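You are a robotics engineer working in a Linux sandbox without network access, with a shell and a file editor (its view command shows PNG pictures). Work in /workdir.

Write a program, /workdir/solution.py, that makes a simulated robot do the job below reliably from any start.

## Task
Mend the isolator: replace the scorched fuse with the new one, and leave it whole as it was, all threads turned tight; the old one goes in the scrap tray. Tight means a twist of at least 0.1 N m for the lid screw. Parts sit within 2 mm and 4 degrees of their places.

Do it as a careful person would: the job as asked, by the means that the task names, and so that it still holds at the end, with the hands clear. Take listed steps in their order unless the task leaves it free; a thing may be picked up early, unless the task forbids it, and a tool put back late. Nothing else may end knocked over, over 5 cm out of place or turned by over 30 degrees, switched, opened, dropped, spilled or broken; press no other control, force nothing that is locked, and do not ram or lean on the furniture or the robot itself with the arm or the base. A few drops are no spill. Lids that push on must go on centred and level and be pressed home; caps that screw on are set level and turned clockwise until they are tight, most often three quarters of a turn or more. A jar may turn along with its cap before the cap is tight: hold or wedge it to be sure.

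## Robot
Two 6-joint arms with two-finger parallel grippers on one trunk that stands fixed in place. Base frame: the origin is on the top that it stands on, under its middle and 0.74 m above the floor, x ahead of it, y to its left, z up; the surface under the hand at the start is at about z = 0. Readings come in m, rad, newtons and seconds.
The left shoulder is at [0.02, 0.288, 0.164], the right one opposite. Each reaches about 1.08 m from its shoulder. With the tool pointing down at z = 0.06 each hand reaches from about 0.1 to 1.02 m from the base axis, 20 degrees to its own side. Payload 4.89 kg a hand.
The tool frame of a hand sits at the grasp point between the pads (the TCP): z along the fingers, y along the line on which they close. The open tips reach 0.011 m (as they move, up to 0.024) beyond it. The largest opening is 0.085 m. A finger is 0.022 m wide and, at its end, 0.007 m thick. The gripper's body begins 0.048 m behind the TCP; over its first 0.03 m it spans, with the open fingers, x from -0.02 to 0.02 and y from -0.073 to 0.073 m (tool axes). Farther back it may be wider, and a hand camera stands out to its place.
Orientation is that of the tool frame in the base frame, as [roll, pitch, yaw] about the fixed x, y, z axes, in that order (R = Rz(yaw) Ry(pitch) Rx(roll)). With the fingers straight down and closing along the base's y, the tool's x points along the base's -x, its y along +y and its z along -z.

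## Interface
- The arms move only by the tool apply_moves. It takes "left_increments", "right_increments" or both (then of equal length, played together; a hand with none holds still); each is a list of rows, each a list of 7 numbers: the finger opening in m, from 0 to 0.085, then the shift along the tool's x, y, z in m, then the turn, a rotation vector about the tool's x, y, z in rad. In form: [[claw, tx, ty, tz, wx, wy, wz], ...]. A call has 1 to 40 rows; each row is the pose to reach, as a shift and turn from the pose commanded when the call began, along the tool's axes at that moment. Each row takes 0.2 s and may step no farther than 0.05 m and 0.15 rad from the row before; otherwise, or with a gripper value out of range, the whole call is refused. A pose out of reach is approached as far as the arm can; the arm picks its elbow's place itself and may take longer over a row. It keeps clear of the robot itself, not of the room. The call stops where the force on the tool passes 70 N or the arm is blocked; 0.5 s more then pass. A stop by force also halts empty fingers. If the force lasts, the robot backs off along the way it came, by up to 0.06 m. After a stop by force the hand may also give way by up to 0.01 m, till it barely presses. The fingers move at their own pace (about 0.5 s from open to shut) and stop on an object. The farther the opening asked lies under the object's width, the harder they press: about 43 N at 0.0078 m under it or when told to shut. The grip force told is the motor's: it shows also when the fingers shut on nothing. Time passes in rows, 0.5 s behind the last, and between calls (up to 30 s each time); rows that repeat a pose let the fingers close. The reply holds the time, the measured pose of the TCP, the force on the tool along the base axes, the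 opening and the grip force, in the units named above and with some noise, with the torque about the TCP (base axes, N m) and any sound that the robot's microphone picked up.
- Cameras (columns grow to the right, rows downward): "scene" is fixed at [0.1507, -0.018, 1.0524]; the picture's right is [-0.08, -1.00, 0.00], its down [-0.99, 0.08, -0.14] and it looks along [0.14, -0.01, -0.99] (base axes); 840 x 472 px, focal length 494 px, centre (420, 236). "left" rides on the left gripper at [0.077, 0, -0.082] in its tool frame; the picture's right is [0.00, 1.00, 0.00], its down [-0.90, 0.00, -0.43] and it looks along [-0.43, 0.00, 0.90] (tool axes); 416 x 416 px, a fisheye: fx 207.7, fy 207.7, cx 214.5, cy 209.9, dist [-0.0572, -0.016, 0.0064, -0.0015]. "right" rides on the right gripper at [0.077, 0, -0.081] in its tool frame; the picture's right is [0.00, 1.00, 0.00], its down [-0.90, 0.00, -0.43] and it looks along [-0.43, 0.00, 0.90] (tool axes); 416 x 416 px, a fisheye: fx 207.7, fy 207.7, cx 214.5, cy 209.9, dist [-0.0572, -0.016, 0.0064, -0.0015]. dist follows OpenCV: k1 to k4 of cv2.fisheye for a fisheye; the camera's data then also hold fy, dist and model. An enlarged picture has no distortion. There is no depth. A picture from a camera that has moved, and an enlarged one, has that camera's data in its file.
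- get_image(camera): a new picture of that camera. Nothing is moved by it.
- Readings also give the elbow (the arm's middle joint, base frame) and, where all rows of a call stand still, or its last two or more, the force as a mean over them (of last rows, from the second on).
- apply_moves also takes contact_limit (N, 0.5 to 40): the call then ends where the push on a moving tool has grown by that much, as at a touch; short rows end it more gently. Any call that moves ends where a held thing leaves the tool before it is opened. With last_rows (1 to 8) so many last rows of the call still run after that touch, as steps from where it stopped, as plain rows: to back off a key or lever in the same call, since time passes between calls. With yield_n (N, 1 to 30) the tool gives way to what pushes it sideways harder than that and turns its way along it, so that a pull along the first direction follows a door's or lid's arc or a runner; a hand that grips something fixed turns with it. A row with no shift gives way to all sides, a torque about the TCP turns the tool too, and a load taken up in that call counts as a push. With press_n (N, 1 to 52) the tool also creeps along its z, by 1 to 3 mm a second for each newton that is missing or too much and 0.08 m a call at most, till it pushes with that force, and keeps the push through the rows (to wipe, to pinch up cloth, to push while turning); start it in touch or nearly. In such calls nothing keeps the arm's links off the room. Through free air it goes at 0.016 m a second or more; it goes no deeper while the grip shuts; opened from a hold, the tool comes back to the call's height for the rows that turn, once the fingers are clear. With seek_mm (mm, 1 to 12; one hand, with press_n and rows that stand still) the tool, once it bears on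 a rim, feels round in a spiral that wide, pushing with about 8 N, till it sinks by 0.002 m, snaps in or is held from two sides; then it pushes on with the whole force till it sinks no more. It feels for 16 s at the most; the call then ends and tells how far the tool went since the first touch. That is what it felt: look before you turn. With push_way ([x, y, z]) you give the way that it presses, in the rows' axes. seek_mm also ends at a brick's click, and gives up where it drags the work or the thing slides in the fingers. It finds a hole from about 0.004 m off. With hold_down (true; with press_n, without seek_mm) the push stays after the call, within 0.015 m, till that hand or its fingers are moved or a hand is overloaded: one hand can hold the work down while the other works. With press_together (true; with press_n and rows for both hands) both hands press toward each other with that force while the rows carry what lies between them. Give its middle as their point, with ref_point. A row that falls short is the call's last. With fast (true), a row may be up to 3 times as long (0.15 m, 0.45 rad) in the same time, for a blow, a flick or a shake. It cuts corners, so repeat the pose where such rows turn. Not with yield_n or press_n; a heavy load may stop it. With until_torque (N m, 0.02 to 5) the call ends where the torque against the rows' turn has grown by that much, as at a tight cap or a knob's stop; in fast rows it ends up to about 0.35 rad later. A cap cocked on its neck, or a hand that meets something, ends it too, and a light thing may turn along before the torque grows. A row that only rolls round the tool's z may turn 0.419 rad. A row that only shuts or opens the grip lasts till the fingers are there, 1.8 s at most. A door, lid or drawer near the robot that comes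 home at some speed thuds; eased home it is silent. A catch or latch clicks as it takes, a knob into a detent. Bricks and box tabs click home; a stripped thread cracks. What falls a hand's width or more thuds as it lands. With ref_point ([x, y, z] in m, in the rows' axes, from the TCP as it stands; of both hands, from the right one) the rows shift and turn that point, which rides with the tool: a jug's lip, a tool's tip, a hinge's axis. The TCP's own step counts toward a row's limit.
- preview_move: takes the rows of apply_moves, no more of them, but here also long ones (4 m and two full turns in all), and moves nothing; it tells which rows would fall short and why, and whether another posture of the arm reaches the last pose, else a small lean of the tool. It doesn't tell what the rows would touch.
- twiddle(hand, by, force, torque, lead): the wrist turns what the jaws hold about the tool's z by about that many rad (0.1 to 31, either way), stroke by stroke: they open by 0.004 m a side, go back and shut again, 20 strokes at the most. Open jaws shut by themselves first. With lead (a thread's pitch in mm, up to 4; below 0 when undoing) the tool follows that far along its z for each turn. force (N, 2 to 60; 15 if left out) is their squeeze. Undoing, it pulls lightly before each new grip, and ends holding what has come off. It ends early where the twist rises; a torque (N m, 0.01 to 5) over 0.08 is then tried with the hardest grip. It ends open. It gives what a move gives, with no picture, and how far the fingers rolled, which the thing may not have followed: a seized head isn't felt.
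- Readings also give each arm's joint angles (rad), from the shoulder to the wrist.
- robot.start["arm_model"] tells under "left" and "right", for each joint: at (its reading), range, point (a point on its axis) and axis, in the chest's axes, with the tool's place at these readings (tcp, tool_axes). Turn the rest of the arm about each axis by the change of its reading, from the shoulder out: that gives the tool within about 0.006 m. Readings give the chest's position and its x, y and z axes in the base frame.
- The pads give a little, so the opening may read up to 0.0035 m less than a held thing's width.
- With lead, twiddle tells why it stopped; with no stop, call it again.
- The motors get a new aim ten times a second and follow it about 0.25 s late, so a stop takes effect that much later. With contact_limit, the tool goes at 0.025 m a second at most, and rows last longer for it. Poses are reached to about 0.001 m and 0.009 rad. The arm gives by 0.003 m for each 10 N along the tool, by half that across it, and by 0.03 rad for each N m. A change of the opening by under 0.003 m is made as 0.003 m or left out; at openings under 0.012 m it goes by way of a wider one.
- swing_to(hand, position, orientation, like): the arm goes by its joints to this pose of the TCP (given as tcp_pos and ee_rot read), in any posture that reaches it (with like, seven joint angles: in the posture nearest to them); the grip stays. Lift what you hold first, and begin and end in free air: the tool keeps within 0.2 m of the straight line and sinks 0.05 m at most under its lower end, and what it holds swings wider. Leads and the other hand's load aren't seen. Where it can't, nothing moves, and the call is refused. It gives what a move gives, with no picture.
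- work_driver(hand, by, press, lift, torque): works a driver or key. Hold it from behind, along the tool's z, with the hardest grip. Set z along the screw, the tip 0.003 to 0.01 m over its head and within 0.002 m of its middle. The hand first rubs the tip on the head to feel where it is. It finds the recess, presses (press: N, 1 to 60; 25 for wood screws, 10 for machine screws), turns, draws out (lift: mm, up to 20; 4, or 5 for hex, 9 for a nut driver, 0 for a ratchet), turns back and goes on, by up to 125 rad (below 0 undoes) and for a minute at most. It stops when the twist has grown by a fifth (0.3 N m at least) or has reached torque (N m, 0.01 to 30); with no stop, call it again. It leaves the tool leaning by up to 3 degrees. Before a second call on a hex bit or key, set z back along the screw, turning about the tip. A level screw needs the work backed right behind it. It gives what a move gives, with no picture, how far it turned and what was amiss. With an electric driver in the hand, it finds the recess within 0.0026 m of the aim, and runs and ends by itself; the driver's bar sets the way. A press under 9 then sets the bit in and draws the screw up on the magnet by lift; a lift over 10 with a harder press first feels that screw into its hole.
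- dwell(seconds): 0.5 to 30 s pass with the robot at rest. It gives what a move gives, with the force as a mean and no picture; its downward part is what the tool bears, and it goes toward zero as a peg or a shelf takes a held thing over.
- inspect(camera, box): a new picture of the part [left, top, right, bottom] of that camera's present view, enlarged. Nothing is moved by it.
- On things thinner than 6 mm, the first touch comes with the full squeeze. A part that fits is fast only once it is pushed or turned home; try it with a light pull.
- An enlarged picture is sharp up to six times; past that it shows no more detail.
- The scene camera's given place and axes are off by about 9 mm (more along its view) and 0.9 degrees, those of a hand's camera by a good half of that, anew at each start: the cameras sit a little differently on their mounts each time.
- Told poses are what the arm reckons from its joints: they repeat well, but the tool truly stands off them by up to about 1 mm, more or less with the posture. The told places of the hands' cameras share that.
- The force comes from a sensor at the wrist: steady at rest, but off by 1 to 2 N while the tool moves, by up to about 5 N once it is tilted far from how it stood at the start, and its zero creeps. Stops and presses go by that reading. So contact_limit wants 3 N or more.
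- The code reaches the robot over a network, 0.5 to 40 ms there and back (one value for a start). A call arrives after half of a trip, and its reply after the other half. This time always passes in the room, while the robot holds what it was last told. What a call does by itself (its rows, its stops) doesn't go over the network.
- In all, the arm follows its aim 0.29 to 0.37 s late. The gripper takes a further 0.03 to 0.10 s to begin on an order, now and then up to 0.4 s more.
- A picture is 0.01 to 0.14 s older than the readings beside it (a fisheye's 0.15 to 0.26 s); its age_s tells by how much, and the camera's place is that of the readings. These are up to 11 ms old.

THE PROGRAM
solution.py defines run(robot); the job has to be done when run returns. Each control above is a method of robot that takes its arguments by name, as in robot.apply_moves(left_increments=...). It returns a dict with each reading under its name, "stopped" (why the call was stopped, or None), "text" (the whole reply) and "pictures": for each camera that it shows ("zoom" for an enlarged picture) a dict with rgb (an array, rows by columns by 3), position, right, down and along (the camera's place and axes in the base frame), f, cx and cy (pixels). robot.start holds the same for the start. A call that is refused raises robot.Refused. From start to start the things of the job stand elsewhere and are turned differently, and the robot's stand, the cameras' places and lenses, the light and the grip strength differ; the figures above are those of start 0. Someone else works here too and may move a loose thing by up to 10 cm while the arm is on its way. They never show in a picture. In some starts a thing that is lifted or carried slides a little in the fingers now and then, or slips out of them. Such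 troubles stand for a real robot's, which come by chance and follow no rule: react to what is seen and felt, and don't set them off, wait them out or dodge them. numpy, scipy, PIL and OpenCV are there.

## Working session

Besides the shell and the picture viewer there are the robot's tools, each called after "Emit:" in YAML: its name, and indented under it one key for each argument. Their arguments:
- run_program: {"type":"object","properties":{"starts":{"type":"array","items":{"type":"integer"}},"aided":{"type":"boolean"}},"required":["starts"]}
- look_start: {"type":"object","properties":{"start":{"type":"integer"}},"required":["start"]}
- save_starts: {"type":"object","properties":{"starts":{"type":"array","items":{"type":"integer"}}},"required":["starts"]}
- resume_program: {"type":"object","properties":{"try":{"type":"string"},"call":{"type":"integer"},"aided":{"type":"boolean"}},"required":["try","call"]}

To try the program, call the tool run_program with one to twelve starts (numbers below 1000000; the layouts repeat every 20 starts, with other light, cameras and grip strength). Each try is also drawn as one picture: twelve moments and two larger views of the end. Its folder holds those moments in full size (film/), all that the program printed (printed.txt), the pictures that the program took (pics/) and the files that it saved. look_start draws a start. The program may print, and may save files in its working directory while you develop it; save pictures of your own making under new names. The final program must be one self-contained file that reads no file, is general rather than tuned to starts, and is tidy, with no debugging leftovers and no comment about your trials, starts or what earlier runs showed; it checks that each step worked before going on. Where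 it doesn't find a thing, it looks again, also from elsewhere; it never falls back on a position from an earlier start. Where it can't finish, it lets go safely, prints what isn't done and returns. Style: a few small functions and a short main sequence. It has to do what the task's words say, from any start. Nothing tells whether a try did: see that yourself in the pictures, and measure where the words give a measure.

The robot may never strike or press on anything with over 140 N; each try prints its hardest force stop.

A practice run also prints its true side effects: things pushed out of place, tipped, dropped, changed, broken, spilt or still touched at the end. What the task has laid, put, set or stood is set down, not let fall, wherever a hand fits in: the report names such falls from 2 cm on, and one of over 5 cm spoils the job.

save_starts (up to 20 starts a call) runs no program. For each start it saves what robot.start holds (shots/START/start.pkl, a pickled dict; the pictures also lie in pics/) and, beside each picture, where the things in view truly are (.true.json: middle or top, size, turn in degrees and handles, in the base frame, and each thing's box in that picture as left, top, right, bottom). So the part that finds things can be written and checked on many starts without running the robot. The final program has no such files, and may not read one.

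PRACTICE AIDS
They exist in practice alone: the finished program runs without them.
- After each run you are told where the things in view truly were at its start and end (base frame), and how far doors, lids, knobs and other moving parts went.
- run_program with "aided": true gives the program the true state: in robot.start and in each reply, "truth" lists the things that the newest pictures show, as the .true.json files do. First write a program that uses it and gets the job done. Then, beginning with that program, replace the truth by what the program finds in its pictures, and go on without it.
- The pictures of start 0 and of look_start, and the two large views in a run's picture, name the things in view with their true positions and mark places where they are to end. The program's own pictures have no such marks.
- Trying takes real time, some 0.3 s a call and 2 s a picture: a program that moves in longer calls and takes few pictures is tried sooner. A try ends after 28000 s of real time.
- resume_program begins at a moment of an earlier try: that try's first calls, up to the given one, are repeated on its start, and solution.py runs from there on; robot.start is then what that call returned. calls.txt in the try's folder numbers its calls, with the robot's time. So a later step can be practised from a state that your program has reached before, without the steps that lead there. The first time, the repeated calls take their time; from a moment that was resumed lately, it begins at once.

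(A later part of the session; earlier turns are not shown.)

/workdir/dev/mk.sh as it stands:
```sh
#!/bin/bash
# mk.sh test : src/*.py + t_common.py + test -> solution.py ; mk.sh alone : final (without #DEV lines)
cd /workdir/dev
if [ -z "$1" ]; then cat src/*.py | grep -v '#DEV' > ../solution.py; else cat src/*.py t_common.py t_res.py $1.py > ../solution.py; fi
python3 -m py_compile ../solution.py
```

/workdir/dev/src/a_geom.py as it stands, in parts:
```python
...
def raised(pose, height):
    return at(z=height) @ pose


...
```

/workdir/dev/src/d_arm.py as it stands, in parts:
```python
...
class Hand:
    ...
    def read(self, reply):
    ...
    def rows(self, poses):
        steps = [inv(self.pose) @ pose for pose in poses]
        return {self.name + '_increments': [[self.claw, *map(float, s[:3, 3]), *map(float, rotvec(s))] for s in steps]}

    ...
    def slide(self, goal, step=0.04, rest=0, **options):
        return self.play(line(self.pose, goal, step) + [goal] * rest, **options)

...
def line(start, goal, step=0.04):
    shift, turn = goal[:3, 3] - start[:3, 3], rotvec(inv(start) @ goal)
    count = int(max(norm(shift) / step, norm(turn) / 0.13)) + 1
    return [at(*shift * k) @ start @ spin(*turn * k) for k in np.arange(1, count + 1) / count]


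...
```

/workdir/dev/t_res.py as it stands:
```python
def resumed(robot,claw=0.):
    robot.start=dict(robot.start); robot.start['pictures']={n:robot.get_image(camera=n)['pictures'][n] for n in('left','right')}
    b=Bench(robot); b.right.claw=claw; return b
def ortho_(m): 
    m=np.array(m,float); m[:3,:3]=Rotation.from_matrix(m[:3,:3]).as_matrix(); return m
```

Emit:
run_program:
  starts: [1,4,5,6,11,12,14,17,18,19,2,3]
  aided: true

```text
start 1: the program ran to its end; ended at 817 s after 618 calls; force stops 1, the hardest at 70 N; side effects: none; picture: runs/037_start1/film.png
truly, at the start (base frame, m): isolator middle [0.201, -0.115, 0.026], turned -149.0 degrees; isolator lid middle [0.205, -0.12, 0.059], turned -149.0 degrees; new fuse middle [0.45, -0.232, 0.011], turned 31.0 degrees; lid screw middle [0.28, -0.075, 0.049], turned -149.0 degrees; lid screw middle [0.129, -0.166, 0.049], turned -149.0 degrees; orange service plug middle [0.164, -0.145, 0.057], turned -149.0 degrees; scrap top [0.32, 0.135, 0.004], turned -88.0 degrees; leaflet middle [0.645, -0.05, 0.133], turned -90.0 degrees; electric cross screwdriver middle [0.219, -0.465, 0.159], turned -105.0 degrees; way bar (green end pushed in: it drives in; red: o middle [0.215, -0.464, 0.108], slid to 0.005 (shut -0.005, open 0.005); tool block middle [0.22, -0.465, 0.035], turned -105.0 degrees; fuse rest middle [0.35, -0.305, 0.009], turned -87.0 degrees; screw stand middle [0.265, -0.305, 0.009], turned -92.0 degrees; return tags bin middle [0.695, 0.41, 0.04], turned -88.0 degrees; scrap tray middle [0.32, 0.135, 0.011], turned -88.0 degrees
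truly, at the end (base frame, m): isolator middle [0.201, -0.115, 0.026], turned -149.0 degrees; isolator lid middle [0.204, -0.121, 0.059], turned -149.0 degrees; new fuse middle [0.231, -0.105, 0.027], turned 31.0 degrees; lid screw middle [0.129, -0.166, 0.049], turned -69.0 degrees; orange service plug middle [0.369, -0.189, 0.027], turned -149.0 degrees; scorched fuse middle [0.321, 0.136, 0.015], turned -88.0 degrees; scrap top [0.32, 0.135, 0.004], turned -88.0 degrees; electric cross screwdriver middle [0.223, -0.465, 0.159], turned -128.0 degrees; way bar (green end pushed in: it drives in; red: o middle [0.218, -0.462, 0.109], slid to 0.005 (shut -0.005, open 0.005); fuse rest middle [0.35, -0.305, 0.009], turned -87.0 degrees; screw stand middle [0.265, -0.305, 0.009], turned -92.0 degrees; electric cross screwdriver shaft middle [0.221, -0.465, 0.055], turned to 3022.1 degrees (shut 0.0, open 360.0); tool block middle [0.221, -0.465, 0.035], turned -105.0 degrees
truly, parts that move: way bar (green end pushed in: it drives in; red: o slides from -5 (shut) to 5 (open) mm: 5 at the start, -5 to 5 on the way, 5 at the end; electric cross screwdriver shaft turns from 0 (shut) to 360 (open) degrees: -0 at the start, -119 to 6594.4 on the way, 3022.1 at the end
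['== end 618 817'] ['DROP plug lift 0.075 -0.005', 'mishap 48 92 something slipped out of the fingers', 'tight 0.001 [ 0.158  -0.1338  0.17  ]', 'choose 0.01 [ 0.2127 -0.1157  0.145 ]', 'HIT 244 press the new fuse in'] == end 618 817

start 4: the program ran to its end; ended at 204 s after 94 calls; force stops 0; side effects: none; picture: runs/037_start4/film.png
truly, at the start (base frame, m): isolator middle [0.17, -0.165, 0.026], turned -103.0 degrees; isolator lid middle [0.176, -0.167, 0.059], turned -103.0 degrees; new fuse middle [0.372, -0.278, 0.011], turned -36.0 degrees; lid screw middle [0.157, -0.253, 0.049], turned -103.0 degrees; orange service plug middle [0.165, -0.214, 0.057], turned -103.0 degrees; scrap top [0.32, 0.085, 0.004], turned -88.0 degrees; leaflet middle [0.615, -0.08, 0.133], turned -93.0 degrees; electric cross screwdriver middle [0.205, -0.509, 0.159], turned -89.0 degrees; way bar (green end pushed in: it drives in; red: o middle [0.2, -0.509, 0.108], slid to 0.005 (shut -0.005, open 0.005); fuse rest middle [0.35, -0.355, 0.009], turned -87.0 degrees; electric cross screwdriver shaft middle [0.205, -0.509, 0.055], turned to -0.0 degrees (shut 0.0, open 360.0); tool block middle [0.206, -0.509, 0.035], turned -89.0 degrees; screw stand middle [0.265, -0.355, 0.009], turned -92.0 degrees; scrap tray middle [0.32, 0.085, 0.011], turned -88.0 degrees
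truly, at the end (base frame, m): isolator middle [0.17, -0.165, 0.026], turned -103.0 degrees; isolator lid middle [0.176, -0.167, 0.059], turned -103.0 degrees; new fuse middle [0.372, -0.278, 0.011], turned -36.0 degrees; lid screw middle [0.195, -0.081, 0.049], turned -103.0 degrees; lid screw middle [0.157, -0.253, 0.049], turned -103.0 degrees; orange service plug middle [0.277, -0.288, 0.017], turned -140.0 degrees; scrap top [0.32, 0.085, 0.004], turned -88.0 degrees; electric cross screwdriver middle [0.205, -0.509, 0.159], turned -89.0 degrees; fuse rest middle [0.35, -0.355, 0.009], turned -87.0 degrees; way bar (green end pushed in: it drives in; red: o middle [0.2, -0.509, 0.108], slid to 0.005 (shut -0.005, open 0.005); screw stand middle [0.265, -0.359, 0.009], turned -91.0 degrees; tool block middle [0.206, -0.509, 0.035], turned -89.0 degrees; leaflet middle [0.615, -0.08, 0.133], turned -93.0 degrees
truly, parts that move: way bar (green end pushed in: it drives in; red: o slides from -5 (shut) to 5 (open) mm: 5 at the start, 5 to 5 on the way, 5 at the end; electric cross screwdriver shaft turns from 0 (shut) to 360 (open) degrees: -0 at the start, -0 to -0 on the way, -0 at the end
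['== end 94 204'] ['DROP plug carry 2 0.0082', 'mishap 52 95 something slipped out of the fingers', 'choose -0.04 [ 0.2873 -0.4298  0.032 ]', 'mishap 68 130 there is no room for the arm', 'choose -0.033 [ 0.291  -0.4285  0.0419]'] == end 94 204

start 5: the program ran to its end; ended at 374 s after 222 calls; force stops 0; side effects: none; picture: runs/037_start5/film.png
truly, at the start (base frame, m): isolator middle [0.353, -0.095, 0.026], turned -56.0 degrees; isolator lid middle [0.358, -0.092, 0.059], turned -56.0 degrees; new fuse middle [0.155, -0.167, 0.011], turned -105.0 degrees; lid screw middle [0.309, -0.019, 0.049], turned -56.0 degrees; lid screw middle [0.407, -0.165, 0.049], turned -56.0 degrees; orange service plug middle [0.385, -0.131, 0.057], turned -56.0 degrees; scrap top [0.32, 0.135, 0.004], turned -88.0 degrees; electric cross screwdriver middle [0.325, -0.479, 0.159], turned -93.0 degrees; leaflet middle [0.624, -0.009, 0.133], turned -96.0 degrees; way bar (green end pushed in: it drives in; red: o middle [0.321, -0.479, 0.108], slid to 0.005 (shut -0.005, open 0.005); electric cross screwdriver shaft middle [0.326, -0.479, 0.055], turned to -0.0 degrees (shut 0.0, open 360.0); fuse rest middle [0.35, -0.305, 0.009], turned -87.0 degrees; tool block middle [0.326, -0.479, 0.035], turned -93.0 degrees; return tags bin middle [0.695, 0.41, 0.04], turned -88.0 degrees; scrap tray middle [0.32, 0.135, 0.011], turned -88.0 degrees; screw stand middle [0.265, -0.305, 0.009], turned -92.0 degrees
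truly, at the end (base frame, m): isolator middle [0.352, -0.095, 0.026], turned -56.0 degrees; isolator lid middle [0.357, -0.092, 0.059], turned -56.0 degrees; new fuse middle [0.155, -0.167, 0.011], turned -105.0 degrees; lid screw middle [0.309, -0.019, 0.053], turned -64.0 degrees; lid screw middle [0.407, -0.165, 0.053], turned 100.0 degrees; orange service plug middle [0.45, 0.009, 0.027], turned -56.0 degrees; scrap top [0.32, 0.135, 0.004], turned -88.0 degrees; electric cross screwdriver middle [0.326, -0.482, 0.159], turned -92.0 degrees; fuse rest middle [0.35, -0.305, 0.009], turned -87.0 degrees; screw stand middle [0.265, -0.305, 0.009], turned -92.0 degrees; tool block middle [0.326, -0.479, 0.035], turned -93.0 degrees
truly, parts that move: way bar (green end pushed in: it drives in; red: o slides from -5 (shut) to 5 (open) mm: 5 at the start, -5 to 5 on the way, -5 at the end; electric cross screwdriver shaft turns from 0 (shut) to 360 (open) degrees: -0 at the start, -115.9 to 5149.4 on the way, 5149.4 at the end
['== end 222 374'] ['DROP lid lift 0.09 -0.0081', 'mishap 142 226 something slipped out of the fingers', 'mishap 163 264 the lid does not come out', 'mishap 182 299 the lid does not come out', 'mishap 201 334 the lid does not come out'] == end 222 374

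start 6: the program ran to its end; ended at 624 s after 386 calls; force stops 1, the hardest at 70 N; side effects: none; picture: runs/037_start6/film.png
truly, at the start (base frame, m): isolator middle [0.154, -0.144, 0.026], turned -102.0 degrees; isolator lid middle [0.16, -0.145, 0.059], turned -102.0 degrees; new fuse middle [0.385, -0.212, 0.011], turned -149.0 degrees; lid screw middle [0.179, -0.059, 0.049], turned -102.0 degrees; lid screw middle [0.141, -0.231, 0.049], turned -102.0 degrees; orange service plug middle [0.15, -0.192, 0.057], turned -102.0 degrees; scrap top [0.27, 0.085, 0.004], turned -88.0 degrees; electric cross screwdriver middle [0.31, -0.48, 0.159], turned -72.0 degrees; way bar (green end pushed in: it drives in; red: o middle [0.306, -0.481, 0.108], slid to 0.005 (shut -0.005, open 0.005); leaflet middle [0.594, -0.159, 0.133], turned -91.0 degrees; electric cross screwdriver shaft middle [0.311, -0.48, 0.055], turned to -0.0 degrees (shut 0.0, open 360.0); scrap tray middle [0.27, 0.085, 0.011], turned -88.0 degrees; tool block middle [0.311, -0.48, 0.035], turned -72.0 degrees; fuse rest middle [0.3, -0.355, 0.009], turned -87.0 degrees
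truly, at the end (base frame, m): isolator middle [0.153, -0.144, 0.026], turned -103.0 degrees; isolator lid middle [0.159, -0.146, 0.059], turned -103.0 degrees; new fuse middle [0.166, -0.116, 0.027], turned -103.0 degrees; lid screw middle [0.179, -0.06, 0.049], turned -30.0 degrees; lid screw middle [0.14, -0.231, 0.049], turned -112.0 degrees; orange service plug middle [0.149, -0.192, 0.057], turned -103.0 degrees; scorched fuse middle [0.27, 0.086, 0.015], turned -88.0 degrees; scrap top [0.27, 0.085, 0.004], turned -88.0 degrees; electric cross screwdriver middle [0.312, -0.48, 0.159], turned -72.0 degrees; way bar (green end pushed in: it drives in; red: o middle [0.307, -0.481, 0.109], slid to 0.005 (shut -0.005, open 0.005); electric cross screwdriver shaft middle [0.311, -0.479, 0.055], turned to 1492.7 degrees (shut 0.0, open 360.0); fuse rest middle [0.3, -0.355, 0.009], turned -87.0 degrees; tool block middle [0.311, -0.479, 0.035], turned -72.0 degrees; leaflet middle [0.594, -0.159, 0.133], turned -91.0 degrees; screw stand middle [0.215, -0.355, 0.009], turned -92.0 degrees; return tags bin middle [0.645, 0.36, 0.04], turned -88.0 degrees
truly, parts that move: way bar (green end pushed in: it drives in; red: o slides from -5 (shut) to 5 (open) mm: 5 at the start, -5 to 5 on the way, 5 at the end; electric cross screwdriver shaft turns from 0 (shut) to 360 (open) degrees: -0 at the start, -0 to 4698.4 on the way, 1492.7 at the end
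['== end 386 624'] ['DROP guard lift 0.075 0.0041', 'mishap 162 267 something slipped out of the fingers', 'HIT 237 press the new fuse in', 'choose 0.01 [ 0.1617 -0.1366  0.145 ]'] == end 386 624

start 11: the program ran to its end; ended at 748 s after 484 calls; force stops 0; side effects: none; picture: runs/037_start11/film.png
truly, at the start (base frame, m): isolator middle [0.238, -0.105, 0.026], turned -59.0 degrees; isolator lid middle [0.244, -0.101, 0.059], turned -59.0 degrees; new fuse middle [0.448, -0.35, 0.011], turned 66.0 degrees; lid screw middle [0.199, -0.026, 0.049], turned -59.0 degrees; lid screw middle [0.289, -0.177, 0.049], turned -59.0 degrees; orange service plug middle [0.268, -0.143, 0.057], turned -59.0 degrees; scrap top [0.32, 0.135, 0.004], turned -88.0 degrees; electric cross screwdriver middle [0.27, -0.484, 0.159], turned -91.0 degrees; way bar (green end pushed in: it drives in; red: o middle [0.266, -0.484, 0.108], slid to 0.005 (shut -0.005, open 0.005); electric cross screwdriver shaft middle [0.271, -0.485, 0.055], turned to -0.0 degrees (shut 0.0, open 360.0); tool block middle [0.271, -0.485, 0.035], turned -91.0 degrees; fuse rest middle [0.35, -0.305, 0.009], turned -87.0 degrees; leaflet middle [0.629, -0.151, 0.133], turned -99.0 degrees; screw stand middle [0.265, -0.305, 0.009], turned -92.0 degrees; scrap tray middle [0.32, 0.135, 0.011], turned -88.0 degrees; return tags bin middle [0.695, 0.41, 0.04], turned -88.0 degrees
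truly, at the end (base frame, m): isolator middle [0.237, -0.106, 0.026], turned -60.0 degrees; isolator lid middle [0.242, -0.102, 0.059], turned -60.0 degrees; new fuse middle [0.228, -0.077, 0.027], turned 120.0 degrees; lid screw middle [0.198, -0.026, 0.049], turned 101.0 degrees; lid screw middle [0.287, -0.178, 0.049], turned 105.0 degrees; orange service plug middle [0.267, -0.144, 0.057], turned -60.0 degrees; scorched fuse middle [0.32, 0.135, 0.015], turned -88.0 degrees; scrap top [0.32, 0.135, 0.004], turned -88.0 degrees; electric cross screwdriver middle [0.273, -0.485, 0.159], turned -90.0 degrees; way bar (green end pushed in: it drives in; red: o middle [0.267, -0.485, 0.109], slid to 0.005 (shut -0.005, open 0.005); fuse rest middle [0.35, -0.305, 0.009], turned -87.0 degrees; screw stand middle [0.265, -0.305, 0.009], turned -92.0 degrees; tool block middle [0.272, -0.485, 0.035], turned -91.0 degrees; leaflet middle [0.629, -0.151, 0.133], turned -99.0 degrees
truly, parts that move: way bar (green end pushed in: it drives in; red: o slides from -5 (shut) to 5 (open) mm: 5 at the start, -5 to 5 on the way, 5 at the end; electric cross screwdriver shaft turns from 0 (shut) to 360 (open) degrees: -0 at the start, -112.8 to 4897.2 on the way, 1709.1 at the end
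['== end 484 748'] ['short [ 3.6 -1.2 -0.5]', 'DROP scorched fuse lift 0.065 0.0086', 'mishap 184 291 something slipped out of the fingers', 'choose 0.01 [ 0.24  -0.094  0.145]', 'pinch new fuse -0.0003 0.036'] == end 484 748

start 12: the program ran to its end; ended at 764 s after 365 calls; force stops 0; side effects: none; picture: runs/037_start12/film.png
truly, at the start (base frame, m): isolator middle [0.426, -0.039, 0.026], turned -110.0 degrees; isolator lid middle [0.432, -0.041, 0.059], turned -110.0 degrees; new fuse middle [0.373, -0.189, 0.011], turned 30.0 degrees; lid screw middle [0.463, 0.041, 0.049], turned -110.0 degrees; lid screw middle [0.402, -0.124, 0.049], turned -110.0 degrees; orange service plug middle [0.416, -0.086, 0.057], turned -110.0 degrees; scrap top [0.37, 0.185, 0.004], turned -88.0 degrees; leaflet middle [0.689, -0.122, 0.133], turned -90.0 degrees; fuse rest middle [0.41, -0.295, 0.009], turned -68.0 degrees; scrap tray middle [0.37, 0.185, 0.011], turned -88.0 degrees; screw stand middle [0.315, -0.255, 0.009], turned -92.0 degrees; electric cross screwdriver middle [0.244, -0.431, 0.159], turned -114.0 degrees; way bar (green end pushed in: it drives in; red: o middle [0.24, -0.429, 0.108], slid to 0.005 (shut -0.005, open 0.005); tool block middle [0.245, -0.432, 0.035], turned -114.0 degrees; return tags bin middle [0.745, 0.46, 0.04], turned -88.0 degrees
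truly, at the end (base frame, m): isolator middle [0.426, -0.039, 0.026], turned -110.0 degrees; yellow fuse guard middle [0.531, 0.151, 0.007], turned -110.0 degrees; isolator lid middle [0.211, -0.129, 0.013], turned -111.0 degrees; new fuse middle [0.443, -0.012, 0.035], turned 70.0 degrees; lid screw middle [0.241, -0.047, 0.011], turned -3.0 degrees; lid screw middle [0.179, -0.212, 0.011], turned 156.0 degrees; orange service plug middle [0.31, 0.01, 0.027], turned -110.0 degrees; scorched fuse middle [0.37, 0.186, 0.015], turned -88.0 degrees; scrap top [0.37, 0.185, 0.004], turned -88.0 degrees; electric cross screwdriver middle [0.247, -0.43, 0.159], turned -115.0 degrees; fuse rest middle [0.41, -0.295, 0.009], turned -68.0 degrees; screw stand middle [0.315, -0.255, 0.009], turned -92.0 degrees; tool block middle [0.245, -0.432, 0.035], turned -114.0 degrees
truly, parts that move: way bar (green end pushed in: it drives in; red: o slides from -5 (shut) to 5 (open) mm: 5 at the start, -5 to 5 on the way, -5 at the end; electric cross screwdriver shaft turns from 0 (shut) to 360 (open) degrees: -0 at the start, -109.1 to 5476.4 on the way, 5476.4 at the end
['== end 365 764'] ['choose 0.004 [ 0.3718 -0.1897  0.1365]', 'choose 0.004 [ 0.3723 -0.1889  0.1365]', 'DROP new fuse lower 0.065 0.0062', 'mishap 218 355 something slipped out of the fingers', 'tight 0.004 [ 0.4826 -0.0016  0.17  ]'] == end 365 764

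start 14: the program ran to its end; ended at 396 s after 211 calls; force stops 0; side effects: none; picture: runs/037_start14/film.png
truly, at the start (base frame, m): isolator middle [0.313, -0.09, 0.026], turned -88.0 degrees; isolator lid middle [0.319, -0.09, 0.059], turned -88.0 degrees; lid screw middle [0.317, -0.002, 0.049], turned -88.0 degrees; lid screw middle [0.322, -0.178, 0.049], turned -88.0 degrees; orange service plug middle [0.32, -0.138, 0.057], turned -88.0 degrees; scrap top [0.32, 0.135, 0.004], turned -88.0 degrees; leaflet middle [0.527, -0.136, 0.133], turned -94.0 degrees; scrap tray middle [0.32, 0.135, 0.011], turned -88.0 degrees; return tags bin middle [0.695, 0.41, 0.04], turned -88.0 degrees; fuse rest middle [0.35, -0.305, 0.009], turned -87.0 degrees
truly, at the end (base frame, m): isolator middle [0.313, -0.09, 0.026], turned -88.0 degrees; yellow fuse guard middle [0.664, -0.368, 0.007], turned -59.0 degrees; isolator lid middle [0.47, -0.49, 0.013], turned -88.0 degrees; new fuse middle [0.173, -0.097, 0.011], turned -85.0 degrees; lid screw middle [0.467, -0.401, 0.011], turned 14.0 degrees; lid screw middle [0.472, -0.578, 0.011], turned 97.0 degrees; orange service plug middle [0.191, -0.19, 0.027], turned -88.0 degrees; scorched fuse middle [0.318, -0.06, 0.028], turned -88.0 degrees; scrap top [0.32, 0.135, 0.004], turned -88.0 degrees; electric cross screwdriver middle [0.25, -0.466, 0.159], turned -83.0 degrees; way bar (green end pushed in: it drives in; red: o middle [0.255, -0.466, 0.108], slid to -0.005 (shut -0.005, open 0.005); leaflet middle [0.527, -0.136, 0.133], turned -94.0 degrees; fuse rest middle [0.35, -0.305, 0.009], turned -87.0 degrees; screw stand middle [0.265, -0.305, 0.009], turned -92.0 degrees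; tool block middle [0.249, -0.467, 0.035], turned -83.0 degrees
truly, parts that move: way bar (green end pushed in: it drives in; red: o slides from -5 (shut) to 5 (open) mm: 5 at the start, -5 to 5 on the way, -5 at the end; electric cross screwdriver shaft turns from 0 (shut) to 360 (open) degrees: -0 at the start, -0 to 5760.7 on the way, 5760.7 at the end
['== end 211 396'] ['mishap 158 265 something slipped out of the fingers', 'tight -0.007 [ 0.5703 -0.4159  0.35  ]', 'tight -0.006 [ 0.5703 -0.4159  0.35  ]', 'tight -0.007 [ 0.5703 -0.4159  0.35  ]', 'tight -0.013 [ 0.6636 -0.3674  0.27  ]'] == end 211 396

start 17: the program ran to its end; ended at 704 s after 420 calls; force stops 1, the hardest at 80 N; side effects: none; picture: runs/037_start17/film.png
truly, at the start (base frame, m): isolator middle [0.176, -0.079, 0.026], turned -102.0 degrees; isolator lid middle [0.183, -0.081, 0.059], turned -102.0 degrees; new fuse middle [0.498, -0.3, 0.011], turned -158.0 degrees; lid screw middle [0.2, 0.006, 0.049], turned -102.0 degrees; lid screw middle [0.165, -0.167, 0.049], turned -102.0 degrees; orange service plug middle [0.173, -0.128, 0.057], turned -102.0 degrees; scrap top [0.407, 0.022, 0.004], turned -176.0 degrees; leaflet middle [0.665, 0.02, 0.133], turned -91.0 degrees; electric cross screwdriver middle [0.351, -0.413, 0.159], turned -91.0 degrees; way bar (green end pushed in: it drives in; red: o middle [0.347, -0.413, 0.108], slid to 0.005 (shut -0.005, open 0.005); scrap tray middle [0.407, 0.022, 0.011], turned -176.0 degrees; tool block middle [0.352, -0.413, 0.035], turned -91.0 degrees; fuse rest middle [0.4, -0.255, 0.009], turned -87.0 degrees; screw stand middle [0.315, -0.255, 0.009], turned -92.0 degrees
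truly, at the end (base frame, m): isolator middle [0.176, -0.08, 0.026], turned -102.0 degrees; isolator lid middle [0.182, -0.081, 0.059], turned -102.0 degrees; new fuse middle [0.189, -0.051, 0.027], turned -102.0 degrees; lid screw middle [0.2, 0.005, 0.053], turned -25.0 degrees; lid screw middle [0.165, -0.167, 0.053], turned -175.0 degrees; orange service plug middle [0.309, -0.13, 0.027], turned -102.0 degrees; scorched fuse middle [0.408, 0.023, 0.015], turned -176.0 degrees; scrap top [0.407, 0.022, 0.004], turned -176.0 degrees; electric cross screwdriver middle [0.355, -0.415, 0.159], turned -91.0 degrees; tool block middle [0.352, -0.413, 0.035], turned -91.0 degrees; fuse rest middle [0.4, -0.255, 0.009], turned -87.0 degrees; screw stand middle [0.315, -0.255, 0.009], turned -92.0 degrees
truly, parts that move: way bar (green end pushed in: it drives in; red: o slides from -5 (shut) to 5 (open) mm: 5 at the start, -5 to 5 on the way, -5 at the end; electric cross screwdriver shaft turns from 0 (shut) to 360 (open) degrees: -0 at the start, -0 to 4790.6 on the way, 4790.6 at the end
['== end 420 704'] ['HIT 182 put the scorched fuse in the scrap tray', 'choose 0.01 [ 0.1847 -0.0714  0.145 ]', 'pinch guard 0.0078 0.0581', 'DROP lid lower 0.085 -0.0112', 'mishap 341 546 something slipped out of the fingers'] == end 420 704

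start 18: the program ran to its end; ended at 670 s after 432 calls; force stops 1, the hardest at 70 N; side effects: none; picture: runs/037_start18/film.png
truly, at the start (base frame, m): isolator middle [0.262, -0.072, 0.026], turned -89.0 degrees; isolator lid middle [0.268, -0.072, 0.059], turned -89.0 degrees; new fuse middle [0.465, -0.016, 0.011], turned 27.0 degrees; lid screw middle [0.267, 0.016, 0.049], turned -89.0 degrees; lid screw middle [0.269, -0.16, 0.049], turned -89.0 degrees; orange service plug middle [0.269, -0.12, 0.057], turned -89.0 degrees; scrap top [0.37, 0.185, 0.004], turned -88.0 degrees; leaflet middle [0.644, 0.038, 0.133], turned -80.0 degrees; electric cross screwdriver middle [0.371, -0.43, 0.159], turned -92.0 degrees; way bar (green end pushed in: it drives in; red: o middle [0.367, -0.43, 0.108], slid to 0.005 (shut -0.005, open 0.005); scrap tray middle [0.37, 0.185, 0.011], turned -88.0 degrees; fuse rest middle [0.4, -0.255, 0.009], turned -87.0 degrees; tool block middle [0.372, -0.431, 0.035], turned -92.0 degrees; screw stand middle [0.315, -0.255, 0.009], turned -92.0 degrees; return tags bin middle [0.745, 0.46, 0.04], turned -88.0 degrees
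truly, at the end (base frame, m): isolator middle [0.261, -0.072, 0.026], turned -90.0 degrees; isolator lid middle [0.268, -0.072, 0.059], turned -90.0 degrees; new fuse middle [0.268, -0.043, 0.027], turned 90.0 degrees; lid screw middle [0.269, -0.16, 0.049], turned 37.0 degrees; orange service plug middle [0.268, -0.12, 0.057], turned -90.0 degrees; scorched fuse middle [0.37, 0.186, 0.015], turned -88.0 degrees; scrap top [0.37, 0.185, 0.004], turned -88.0 degrees; electric cross screwdriver middle [0.374, -0.433, 0.159], turned -92.0 degrees; way bar (green end pushed in: it drives in; red: o middle [0.368, -0.431, 0.109], slid to 0.005 (shut -0.005, open 0.005); tool block middle [0.372, -0.43, 0.035], turned -92.0 degrees; fuse rest middle [0.4, -0.255, 0.009], turned -87.0 degrees; screw stand middle [0.315, -0.255, 0.009], turned -92.0 degrees
truly, parts that move: way bar (green end pushed in: it drives in; red: o slides from -5 (shut) to 5 (open) mm: 5 at the start, -5 to 5 on the way, 5 at the end; electric cross screwdriver shaft turns from 0 (shut) to 360 (open) degrees: -0 at the start, -107.2 to 4838.7 on the way, 1653.8 at the end
['== end 432 670'] ['choose 0.01 [ 0.2677 -0.0626  0.145 ]', 'HIT 229 press the new fuse in', 'choose 0.01 [ 0.2678 -0.0622  0.145 ]', 'choose 0.01 [ 0.2672 -0.0629  0.145 ]', 'choose 0.01 [ 0.2674 -0.0621  0.145 ]'] == end 432 670

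start 19: the program ran to its end; ended at 687 s after 414 calls; force stops 0; side effects: wj fuse blown was dropped, not set down; picture: runs/037_start19/film.png
truly, at the start (base frame, m): isolator middle [0.251, -0.098, 0.026], turned -111.0 degrees; isolator lid middle [0.258, -0.101, 0.059], turned -111.0 degrees; new fuse middle [0.059, -0.172, 0.011], turned 172.0 degrees; lid screw middle [0.289, -0.018, 0.049], turned -111.0 degrees; lid screw middle [0.226, -0.183, 0.049], turned -111.0 degrees; orange service plug middle [0.241, -0.145, 0.057], turned -111.0 degrees; scrap top [0.22, 0.135, 0.004], turned -88.0 degrees; leaflet middle [0.518, 0.001, 0.133], turned -80.0 degrees; electric cross screwdriver middle [0.253, -0.456, 0.159], turned -118.0 degrees; way bar (green end pushed in: it drives in; red: o middle [0.249, -0.454, 0.108], slid to 0.005 (shut -0.005, open 0.005); tool block middle [0.254, -0.457, 0.035], turned -118.0 degrees; fuse rest middle [0.25, -0.305, 0.009], turned -87.0 degrees; screw stand middle [0.165, -0.305, 0.009], turned -92.0 degrees
truly, at the end (base frame, m): isolator middle [0.251, -0.098, 0.026], turned -111.0 degrees; isolator lid middle [0.257, -0.101, 0.059], turned -111.0 degrees; lid screw middle [0.288, -0.018, 0.049], turned 135.0 degrees; lid screw middle [0.225, -0.183, 0.049], turned 91.0 degrees; orange service plug middle [0.24, -0.145, 0.057], turned -111.0 degrees; scorched fuse middle [0.201, 0.162, 0.015], turned -110.0 degrees; scrap top [0.22, 0.135, 0.004], turned -88.0 degrees; electric cross screwdriver middle [0.253, -0.459, 0.159], turned -118.0 degrees; way bar (green end pushed in: it drives in; red: o middle [0.249, -0.456, 0.108], slid to 0.005 (shut -0.005, open 0.005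); fuse rest middle [0.25, -0.305, 0.009], turned -87.0 degrees; tool block middle [0.254, -0.457, 0.035], turned -118.0 degrees; return tags bin middle [0.595, 0.41, 0.04], turned -88.0 degrees; screw stand middle [0.165, -0.305, 0.009], turned -92.0 degrees; leaflet middle [0.518, 0.001, 0.133], turned -80.0 degrees
truly, parts that move: way bar (green end pushed in: it drives in; red: o slides from -5 (shut) to 5 (open) mm: 5 at the start, -5 to 5 on the way, 5 at the end; electric cross screwdriver shaft turns from 0 (shut) to 360 (open) degrees: -0 at the start, -0 to 5851.1 on the way, 2610.8 at the end
['== end 414 687'] ['DROP scorched fuse carry 3 -0.0065', 'mishap 194 323 something slipped out of the fingers', 'tight -0.003 [0.2488 0.0264 0.17  ]', 'choose 0.01 [ 0.261  -0.0922  0.145 ]', 'choose 0.01 [ 0.261  -0.0921  0.145 ]'] == end 414 687

start 2: the program ran to its end; ended at 652 s after 420 calls; force stops 0; side effects: none; picture: runs/037_start2/film.png
truly, at the start (base frame, m): isolator middle [0.216, -0.123, 0.026], turned -88.0 degrees; isolator lid middle [0.222, -0.123, 0.059], turned -88.0 degrees; new fuse middle [0.354, -0.157, 0.011], turned 90.0 degrees; lid screw middle [0.219, -0.035, 0.049], turned -88.0 degrees; lid screw middle [0.226, -0.211, 0.049], turned -88.0 degrees; orange service plug middle [0.224, -0.171, 0.057], turned -88.0 degrees; scrap top [0.32, 0.135, 0.004], turned -88.0 degrees; electric cross screwdriver middle [0.327, -0.441, 0.159], turned -98.0 degrees; leaflet middle [0.541, -0.096, 0.133], turned -102.0 degrees; way bar (green end pushed in: it drives in; red: o middle [0.323, -0.44, 0.108], slid to 0.005 (shut -0.005, open 0.005); electric cross screwdriver shaft middle [0.328, -0.441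, 0.055], turned to -0.0 degrees (shut 0.0, open 360.0); tool block middle [0.328, -0.441, 0.035], turned -98.0 degrees; fuse rest middle [0.35, -0.305, 0.009], turned -87.0 degrees; scrap tray middle [0.32, 0.135, 0.011], turned -88.0 degrees; screw stand middle [0.265, -0.305, 0.009], turned -92.0 degrees
truly, at the end (base frame, m): isolator middle [0.215, -0.124, 0.026], turned -89.0 degrees; isolator lid middle [0.222, -0.123, 0.059], turned -88.0 degrees; new fuse middle [0.221, -0.093, 0.027], turned 91.0 degrees; lid screw middle [0.219, -0.035, 0.049], turned -134.0 degrees; lid screw middle [0.224, -0.211, 0.049], turned -139.0 degrees; orange service plug middle [0.223, -0.171, 0.057], turned -88.0 degrees; scorched fuse middle [0.321, 0.135, 0.015], turned -88.0 degrees; scrap top [0.32, 0.135, 0.004], turned -88.0 degrees; electric cross screwdriver middle [0.33, -0.443, 0.159], turned -98.0 degrees; way bar (green end pushed in: it drives in; red: o middle [0.324, -0.442, 0.109], slid to 0.005 (shut -0.005, open 0.005); electric cross screwdriver shaft middle [0.328, -0.441, 0.055], turned to 2216.6 degrees (shut 0.0, open 360.0); tool block middle [0.327, -0.441, 0.035], turned -98.0 degrees; fuse rest middle [0.35, -0.305, 0.009], turned -87.0 degrees; screw stand middle [0.265, -0.305, 0.009], turned -92.0 degrees; leaflet middle [0.541, -0.096, 0.133], turned -102.0 degrees
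truly, parts that move: way bar (green end pushed in: it drives in; red: o slides from -5 (shut) to 5 (open) mm: 5 at the start, -5 to 5 on the way, 5 at the end; electric cross screwdriver shaft turns from 0 (shut) to 360 (open) degrees: -0 at the start, -0 to 5339 on the way, 2216.6 at the end
['== end 420 652'] ['choose 0.01 [ 0.2228 -0.1135  0.145 ]', 'choose 0.01 [ 0.2227 -0.1136  0.145 ]', 'choose 0.01 [ 0.2231 -0.1119  0.145 ]', 'DROP plug lift 0.05 0.0102', 'mishap 364 557 something slipped out of the fingers'] == end 420 652

start 3: the program ran to its end; ended at 649 s after 408 calls; force stops 1, the hardest at 70 N; side effects: none; picture: runs/037_start3/film.png
truly, at the start (base frame, m): isolator middle [0.307, -0.067, 0.026], turned -79.0 degrees; isolator lid middle [0.314, -0.066, 0.059], turned -79.0 degrees; new fuse middle [0.447, -0.357, 0.011], turned 90.0 degrees; lid screw middle [0.298, 0.021, 0.049], turned -79.0 degrees; lid screw middle [0.33, -0.152, 0.049], turned -79.0 degrees; orange service plug middle [0.323, -0.113, 0.057], turned -79.0 degrees; scrap top [0.37, 0.185, 0.004], turned -88.0 degrees; leaflet middle [0.663, 0.014, 0.133], turned -93.0 degrees; scrap tray middle [0.37, 0.185, 0.011], turned -88.0 degrees; fuse rest middle [0.4, -0.255, 0.009], turned -87.0 degrees; electric cross screwdriver middle [0.29, -0.429, 0.159], turned -119.0 degrees; return tags bin middle [0.745, 0.46, 0.04], turned -88.0 degrees; way bar (green end pushed in: it drives in; red: o middle [0.286, -0.427, 0.108], slid to 0.005 (shut -0.005, open 0.005); screw stand middle [0.315, -0.255, 0.009], turned -92.0 degrees; electric cross screwdriver shaft middle [0.291, -0.429, 0.055], turned to -0.0 degrees (shut 0.0, open 360.0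); tool block middle [0.291, -0.429, 0.035], turned -119.0 degrees
truly, at the end (base frame, m): isolator middle [0.306, -0.067, 0.026], turned -80.0 degrees; isolator lid middle [0.313, -0.066, 0.059], turned -80.0 degrees; new fuse middle [0.308, -0.037, 0.027], turned 100.0 degrees; lid screw middle [0.297, 0.02, 0.049], turned -115.0 degrees; lid screw middle [0.328, -0.153, 0.049], turned 79.0 degrees; orange service plug middle [0.321, -0.113, 0.057], turned -80.0 degrees; scorched fuse middle [0.37, 0.186, 0.015], turned -88.0 degrees; scrap top [0.37, 0.185, 0.004], turned -88.0 degrees; electric cross screwdriver middle [0.289, -0.428, 0.159], turned -118.0 degrees; way bar (green end pushed in: it drives in; red: o middle [0.285, -0.426, 0.108], slid to 0.005 (shut -0.005, open 0.005); tool block middle [0.291, -0.429, 0.035], turned -119.0 degrees; fuse rest middle [0.4, -0.255, 0.009], turned -87.0 degrees; screw stand middle [0.315, -0.255, 0.009], turned -92.0 degrees
truly, parts that move: way bar (green end pushed in: it drives in; red: o slides from -5 (shut) to 5 (open) mm: 5 at the start, -5 to 5 on the way, 5 at the end; electric cross screwdriver shaft turns from 0 (shut) to 360 (open) degrees: -0 at the start, -0 to 5416.8 on the way, 2170.2 at the end
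['== end 408 649'] ['DROP screwdriver lift 0.055 0.0083', 'mishap 67 120 something slipped out of the fingers', 'HIT 198 put the scorched fuse in the scrap tray', 'choose 0.01 [ 0.3125 -0.0569  0.145 ]', 'choose 0.01 [ 0.3121 -0.0569  0.145 ]'] == end 408 649
```

```bash
cd /workdir/dev; cat > pr.sh <<'EOF'
#!/bin/bash
f=/workdir/runs/$1/out.txt; [ -f $f ] || f=/workdir/runs/$1/printed.txt
sed -e 's/np.float64//g' -e 's/; the commanded pose now.*//' -e 's/stopped in row [0-9]* //' $f | grep -v 'hand): CONTACT$' | grep -v '^Traceback\|^  File\|^    [a-z~^]\|^  *[~^]\|^<run_path>\|^Mishap' | cut -c1-${2:-150}
EOF
for s in 1 6 18 17 3; do echo "--- $s"; ./pr.sh 037_start$s 220 | grep -B4 -A4 HIT; done
```

```text
--- 1
   gauge new fuse [0.26 0.24 0.09] [ 0.7 -0.8 -0.1] [10.4 -3.5  6.8]
   settled [-0.2907 -0.6332 15.9999]
   touched [-0.0906  0.6662  7.6999] [ 1.1  0.5 -2.8]
   pressed [0.5048 0.9251 6.7   ] [-1.7  1.   7.7]
!! HIT 244 press the new fuse in
   [244 t411] heard: snap | (right hand): the force on the tool passed its limit at 70 N (the readings are from after the stop)
   pushed [ 1.3198  1.3023 -2.3994] [-0.1  0.2  1.2]
== put the guard back 246 414
!! choose 0.01 [ 0.2129 -0.1158  0.145 ]
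--- 6
   gauge new fuse [0.39 0.56 0.39] [-4.5  3.9 -1.9] [ 1.3 -1.2  1.1]
   settled [-0.3001  0.2131 14.9998]
   touched [0.2117 1.1663 7.8   ] [ 0.3  1.  -1.1]
   pressed [0.2    1.2131 7.0998] [-1.9 -1.6  7.2]
!! HIT 237 press the new fuse in
   [237 t388] heard: snap | (right hand): the force on the tool passed its limit at 70 N (the readings are from after the stop)
   pushed [ 0.2266  1.9073 -3.6002] [-2.5 -0.2  6.1]
== put the guard back 239 391
!! choose 0.01 [ 0.1617 -0.1366  0.145 ]
--- 18
   gauge new fuse [0.27 0.61 0.3 ] [ 0.7 -4.6 -1. ] [  1.5  -2.  -15.1]
   settled [-0.2047 -0.1304 16.1644]
   touched [-0.1047  0.3696  8.7644] [-0.2  0.8 -0.6]
   pressed [-0.0815  0.3684  6.0627] [-4.8  1.7  6.5]
!! HIT 229 press the new fuse in
   [229 t360] heard: snap | (right hand): the force on the tool passed its limit at 70 N (the readings are from after the stop)
   pushed [-0.3308  0.1679 -0.9372] [-0.3  0.2 -1.1]
== put the guard back 231 362
!! choose 0.01 [ 0.2678 -0.0622  0.145 ]
--- 17
== put the scorched fuse in the scrap tray 167 278
   sight isolator [-0.1338 -0.3521] [-0.03  0.77  0.88]
grasp        [175 t291] r p[ 0.1885 -0.051   0.0423] F[-1.3 -1.3  0.9] M[0.21 0.03 0.  ] gap 0.0216
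   bias scorched fuse [ 0.4698 -2.262   1.2401] 0.04
!! HIT 182 put the scorched fuse in the scrap tray
   [182 t304] (left hand): the force on the tool passed its limit at 80 N (the readings are from after the stop)
hold touch   [182 t304] l p[0.2049 0.0248 0.0754] F[1.7 0.4 3.5] M[ 0.12  0.1  -0.07] gap 0.01
    [0.5145 0.6206 0.5919]
   [184 t308] heard: pop
--- 3
== put the scorched fuse in the scrap tray 186 297
   sight isolator [ 0.326  -0.2197] [-0.05  0.8   0.89]
grasp        [192 t306] r p[ 0.3088 -0.0375  0.043 ] F[ 0.  -0.2  0.3] M[-0.02  0.09  0.02] gap 0.0217
   bias scorched fuse [-0.901   0.3766  0.6815] 0.0
!! HIT 198 put the scorched fuse in the scrap tray
   [198 t317] (left hand): the force on the tool passed its limit at 70 N (the readings are from after the stop)
hold touch   [198 t317] l p[0.2958 0.0396 0.0752] F[-0.2  2.2  1.3] M[-0.21 -0.07  0.  ] gap 0.0099
    [0.7715 0.668  0.3919]
   [200 t322] heard: pop
```

```bash
cd /workdir; grep -A1 "hold touch" runs/03[017]*/out.txt | grep -v '^--' | paste - - | sed 's/runs\///g; s/\/out.txt//g' | tr -s ' ' | awk '{print}' | grep -v "0.09[0-9]*\] F" | cut -c1-200; sed -n 176,186p runs/037_start17/calls.txt | cut -c1-200; ls runs/037_start17/
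```

```text
030_start1:hold touch [199 t326] l p[ 0.2962 -0.0641 0.0751] F[-0.1 0.6 -0.7] M[-0.03 0. 0.07] gap 0.0	030_start1- [0.1137 0.4643 0.2919]
030_start3:hold touch [180 t300] l p[0.2948 0.0384 0.0758] F[-0.4 1.9 -0.3] M[-0.25 -0.05 -0.01] gap 0.0	030_start3- [ 0.4375 -0.5063 0.9919]
030_start4:hold touch [42 t82] l p[ 0.1853 -0.1264 0.098 ] F[0.6 0. 0.5] M[-0.02 0.09 -0.06] gap 0.0	030_start4- [-0.1599 0.0495 3.192 ]
030_start8:hold touch [185 t320] l p[ 0.2606 -0.126 0.0747] F[-0.2 1.5 0.8] M[-0.09 -0.09 0.13] gap 0.0	030_start8- [ 0.7823 0.291 -0.1081]
031_start11:hold touch [183 t299] l p[ 0.1959 -0.0087 0.078 ] F[0.1 1.5 5.7] M[ 0.25 0.13 -0.03] gap 0.0	031_start11- [-0.1398 -0.6189 3.1919]
031_start12:hold touch [214 t340] l p[0.4694 0.0598 0.0747] F[ 1.1 0.7 -0.6] M[-0.02 0.16 -0.04] gap 0.0	031_start12- [ 0.283 1.2676 -0.1081]
031_start15:hold touch [185 t291] l p[0.3931 0.0055 0.0749] F[ 0.7 1.7 -0.2] M[-0.28 0.11 -0.08] gap 0.0	031_start15- [-0.1163 1.1767 0.0919]
031_start3:hold touch [189 t318] l p[0.2948 0.0394 0.075 ] F[-1. 1.8 -0.1] M[-0.2 -0.12 0.05] gap 0.0	031_start3- [0.1814 0.2921 0.1919]
037_start1:hold touch [202 t344] l p[ 0.2969 -0.065 0.0751] F[-0.1 0.7 -0.8] M[-0.07 0. 0.11] gap 0.0	037_start1- [0.6131 0.4595 0.2919]
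037_start12:hold touch [184 t303] l p[0.4695 0.0594 0.0748] F[ 0.9 0.7 -0.3] M[-0.04 0.16 -0.04] gap 0.0	037_start12- [ 0.2278 0.7618 -0.0081]
037_start17:hold touch [182 t304] l p[0.2049 0.0248 0.0754] F[1.7 0.4 3.5] M[ 0.12 0.1 -0.07] gap 0.01	037_start17- [0.5145 0.6206 0.5919]
037_start18:hold touch [212 t333] l p[0.2676 0.0359 0.0755] F[-0.1 -0.7 1.9] M[ 0.18 -0.01 0.02] gap 0.0	037_start18- [0.7932 0.5764 0.692 ]
037_start19:hold touch [36 t69] l p[ 0.2726 -0.0618 0.098 ] F[ 0.4 -0.2 2.4] M[ 0.18 0. -0.01] gap 0.0	037_start19- [-0.1251 0.2159 3.1919]
037_start19:hold touch [183 t304] l p[0.2958 0.0001 0.0754] F[0.3 1.9 1.8] M[0.04 0.04 0.03] gap 0.0	037_start19- [-0.262 1.4596 0.592 ]
037_start3:hold touch [198 t317] l p[0.2958 0.0396 0.0752] F[-0.2 2.2 1.3] M[-0.21 -0.07 0. ] gap 0.0099	037_start3- [0.7715 0.668 0.3919]
176 290.9 s inspect
177 292.2 s apply_moves
178 294.3 s apply_moves
179 299.1 s apply_moves
180 300.2 s apply_moves
181 301.5 s apply_moves
182 303.6 s apply_moves
183 305.7 s apply_moves
184 308.2 s apply_moves
185 309.8 s apply_moves
186 311.1 s apply_moves
calls.txt
film
film.png
log.pkl
out.txt
pics
printed.txt
solution.py
```

```bash
cd /workdir/dev; cat > t9.py <<'EOF'
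def main(robot):
    b=resumed(robot); h=b.left; h.claw=0; top=h.pose.copy(); goal=raised(top,-0.02)
    for step in (0.004,0.004,0.004,0.002,0.002,0.002,0.001,0.001):
        p=line(h.pose,raised(goal,-0.012),step)[:40]
        r=robot.apply_moves(**h.rows(p),contact_limit=5); h.read(r)
        print(step,[l for l in r['text'].split('\n') if l.startswith(('hardest','stops'))],h.stopped,(h.pose-goal)[:3,3]*1e3,h.force,h.gap)
        h.slide(top,rest=2)
    print(r['text'])
EOF
./mk.sh t9
```

```text
(no output)
```

Emit:
resume_program:
  try: "037_start17"
  call: 181

```text
start 17: the program ran to its end; ended at 338 s after 18 calls; force stops 2, the hardest at 88 N; side effects: wj fuse blown is still touched; picture: runs/038_start17/film.png
truly, at the start (base frame, m): isolator middle [0.176, -0.079, 0.026], turned -102.0 degrees; isolator lid middle [0.183, -0.081, 0.059], turned -102.0 degrees; new fuse middle [0.498, -0.3, 0.011], turned -158.0 degrees; lid screw middle [0.2, 0.006, 0.049], turned -102.0 degrees; lid screw middle [0.165, -0.167, 0.049], turned -102.0 degrees; orange service plug middle [0.173, -0.128, 0.057], turned -102.0 degrees; scrap top [0.407, 0.022, 0.004], turned -176.0 degrees; leaflet middle [0.665, 0.02, 0.133], turned -91.0 degrees; electric cross screwdriver middle [0.351, -0.413, 0.159], turned -91.0 degrees; way bar (green end pushed in: it drives in; red: o middle [0.347, -0.413, 0.108], slid to 0.005 (shut -0.005, open 0.005); scrap tray middle [0.407, 0.022, 0.011], turned -176.0 degrees; tool block middle [0.352, -0.413, 0.035], turned -91.0 degrees; fuse rest middle [0.4, -0.255, 0.009], turned -87.0 degrees; screw stand middle [0.315, -0.255, 0.009], turned -92.0 degrees
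truly, at the end (base frame, m): isolator middle [0.176, -0.08, 0.026], turned -102.0 degrees; yellow fuse guard middle [0.45, -0.13, 0.007], turned 167.0 degrees; isolator lid middle [0.25, 0.169, 0.013], turned -102.0 degrees; new fuse middle [0.498, -0.3, 0.011], turned -158.0 degrees; lid screw middle [0.232, 0.084, 0.011], turned 179.0 degrees; orange service plug middle [0.309, -0.13, 0.027], turned -102.0 degrees; scorched fuse middle [0.189, -0.052, 0.028], turned -102.0 degrees; scrap top [0.407, 0.022, 0.004], turned -176.0 degrees; scrap tray middle [0.407, 0.022, 0.011], turned -176.0 degrees; screw stand middle [0.315, -0.255, 0.009], turned -92.0 degrees; fuse rest middle [0.4, -0.255, 0.009], turned -87.0 degrees; tool block middle [0.352, -0.413, 0.035], turned -91.0 degrees; electric cross screwdriver middle [0.355, -0.415, 0.159], turned -91.0 degrees
truly, parts that move: way bar (green end pushed in: it drives in; red: o slides from -5 (shut) to 5 (open) mm: 5 at the start, -5 to 5 on the way, -5 at the end
[] ['HIT 3 ', 'HIT 5 '] stopped in row 23 (left hand): the force on the tool changed by as much as was asked; the commanded pose now lies on the row's line, as far along as the tool got
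```

```bash
cd /workdir/dev; cat ../runs/038*/out.txt | grep -v '^   \[' | cut -c1-260
```

```text
!! HIT 3 
0.004 ['stops so far: 1, the hardest at 88 N'] stopped in row 9 (left hand): the force on the tool passed its limit at 88 N (the readings are from after the stop); the commanded pose is now the measured one [ 0.5  0.5 -0.5] [1.3 2.4 5.5] 0.0059
!! HIT 5 
0.004 ['stops so far: 2, the hardest at 88 N'] stopped in row 8 (left hand): the force on the tool passed its limit at 70 N (the readings are from after the stop); the commanded pose is now the measured one [0.2 0.1 0.1] [ 1.2 -0.2  1.7] 0.0
0.004 ['stops so far: 2, the hardest at 88 N'] stopped in row 8 (left hand): the force on the tool changed by as much as was asked; the commanded pose now lies on the row's line, as far along as the tool got [ 0.5  0.7 -0.9] [1.9 4.3 4.1] 0.0
0.002 ['stops so far: 2, the hardest at 88 N'] stopped in row 13 (left hand): the force on the tool changed by as much as was asked; the commanded pose now lies on the row's line, as far along as the tool got [-0.1 -1.2  0.5] [ 1.1 -0.3  1.8] 0.0
0.002 ['stops so far: 2, the hardest at 88 N'] stopped in row 13 (left hand): the force on the tool changed by as much as was asked; the commanded pose now lies on the row's line, as far along as the tool got [ 0.3  0.4 -0.6] [1.3 0.1 2.3] 0.0
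0.002 ['stops so far: 2, the hardest at 88 N'] stopped in row 14 (left hand): the force on the tool changed by as much as was asked; the commanded pose now lies on the row's line, as far along as the tool got [ 0.8 -0.4  0. ] [ 1.3 -0.3  1.8] 0.0
0.001 ['stops so far: 2, the hardest at 88 N'] stopped in row 24 (left hand): the force on the tool changed by as much as was asked; the commanded pose now lies on the row's line, as far along as the tool got [ 0.3  0.2 -0.6] [0.9 0.3 2.1] 0.0
0.001 ['stops so far: 2, the hardest at 88 N'] stopped in row 23 (left hand): the force on the tool changed by as much as was asked; the commanded pose now lies on the row's line, as far along as the tool got [-0.3  0.1 -0.3] [1.1 0.5 2.3] 0.0
time: 337.2
left_tcp_pos: [0.2036, 0.0249, 0.0749]
left_ee_rot: [-3.136, 0.595, 1.37]
left_ft_force: [1.1, 0.5, 2.3]
left_moment: [0.16, 0.05, -0.05]
left_finger_gap: 0.0
left_grasp_force: 0.1
left_joint angles: [0.55, -0.04, 0.0, 2.637, 2.819, 1.014, -1.161]
left_elbow: [0.042, 0.4231, 0.5891]
right_tcp_pos: [0.1885, -0.051, 0.0425]
right_ee_rot: [-3.14, -0.007, -1.773]
right_ft_force: [-0.2, -1.4, 0.3]
right_moment: [0.21, -0.06, -0.06]
right_finger_gap: 0.0213
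right_grasp_force: 42.9
right_joint angles: [0.888, 0.049, 0.0, 2.409, 2.452, 1.576, -0.48]
right_elbow: [0.067, -0.4001, 0.5888]
left joints allow a turn about the tool's z of: [1.745, -4.189]
chest position: [-0.0, -0.0002, 0.1641]
chest axes: [[1.0, 0.0, 0.0], [0.0, 1.0, 0.0], [0.0, 0.0, 1.0]]
stops so far: 2, the hardest at 88 N
stopped in row 23 (left hand): the force on the tool changed by as much as was asked; the commanded pose now lies on the row's line, as far along as the tool got
```

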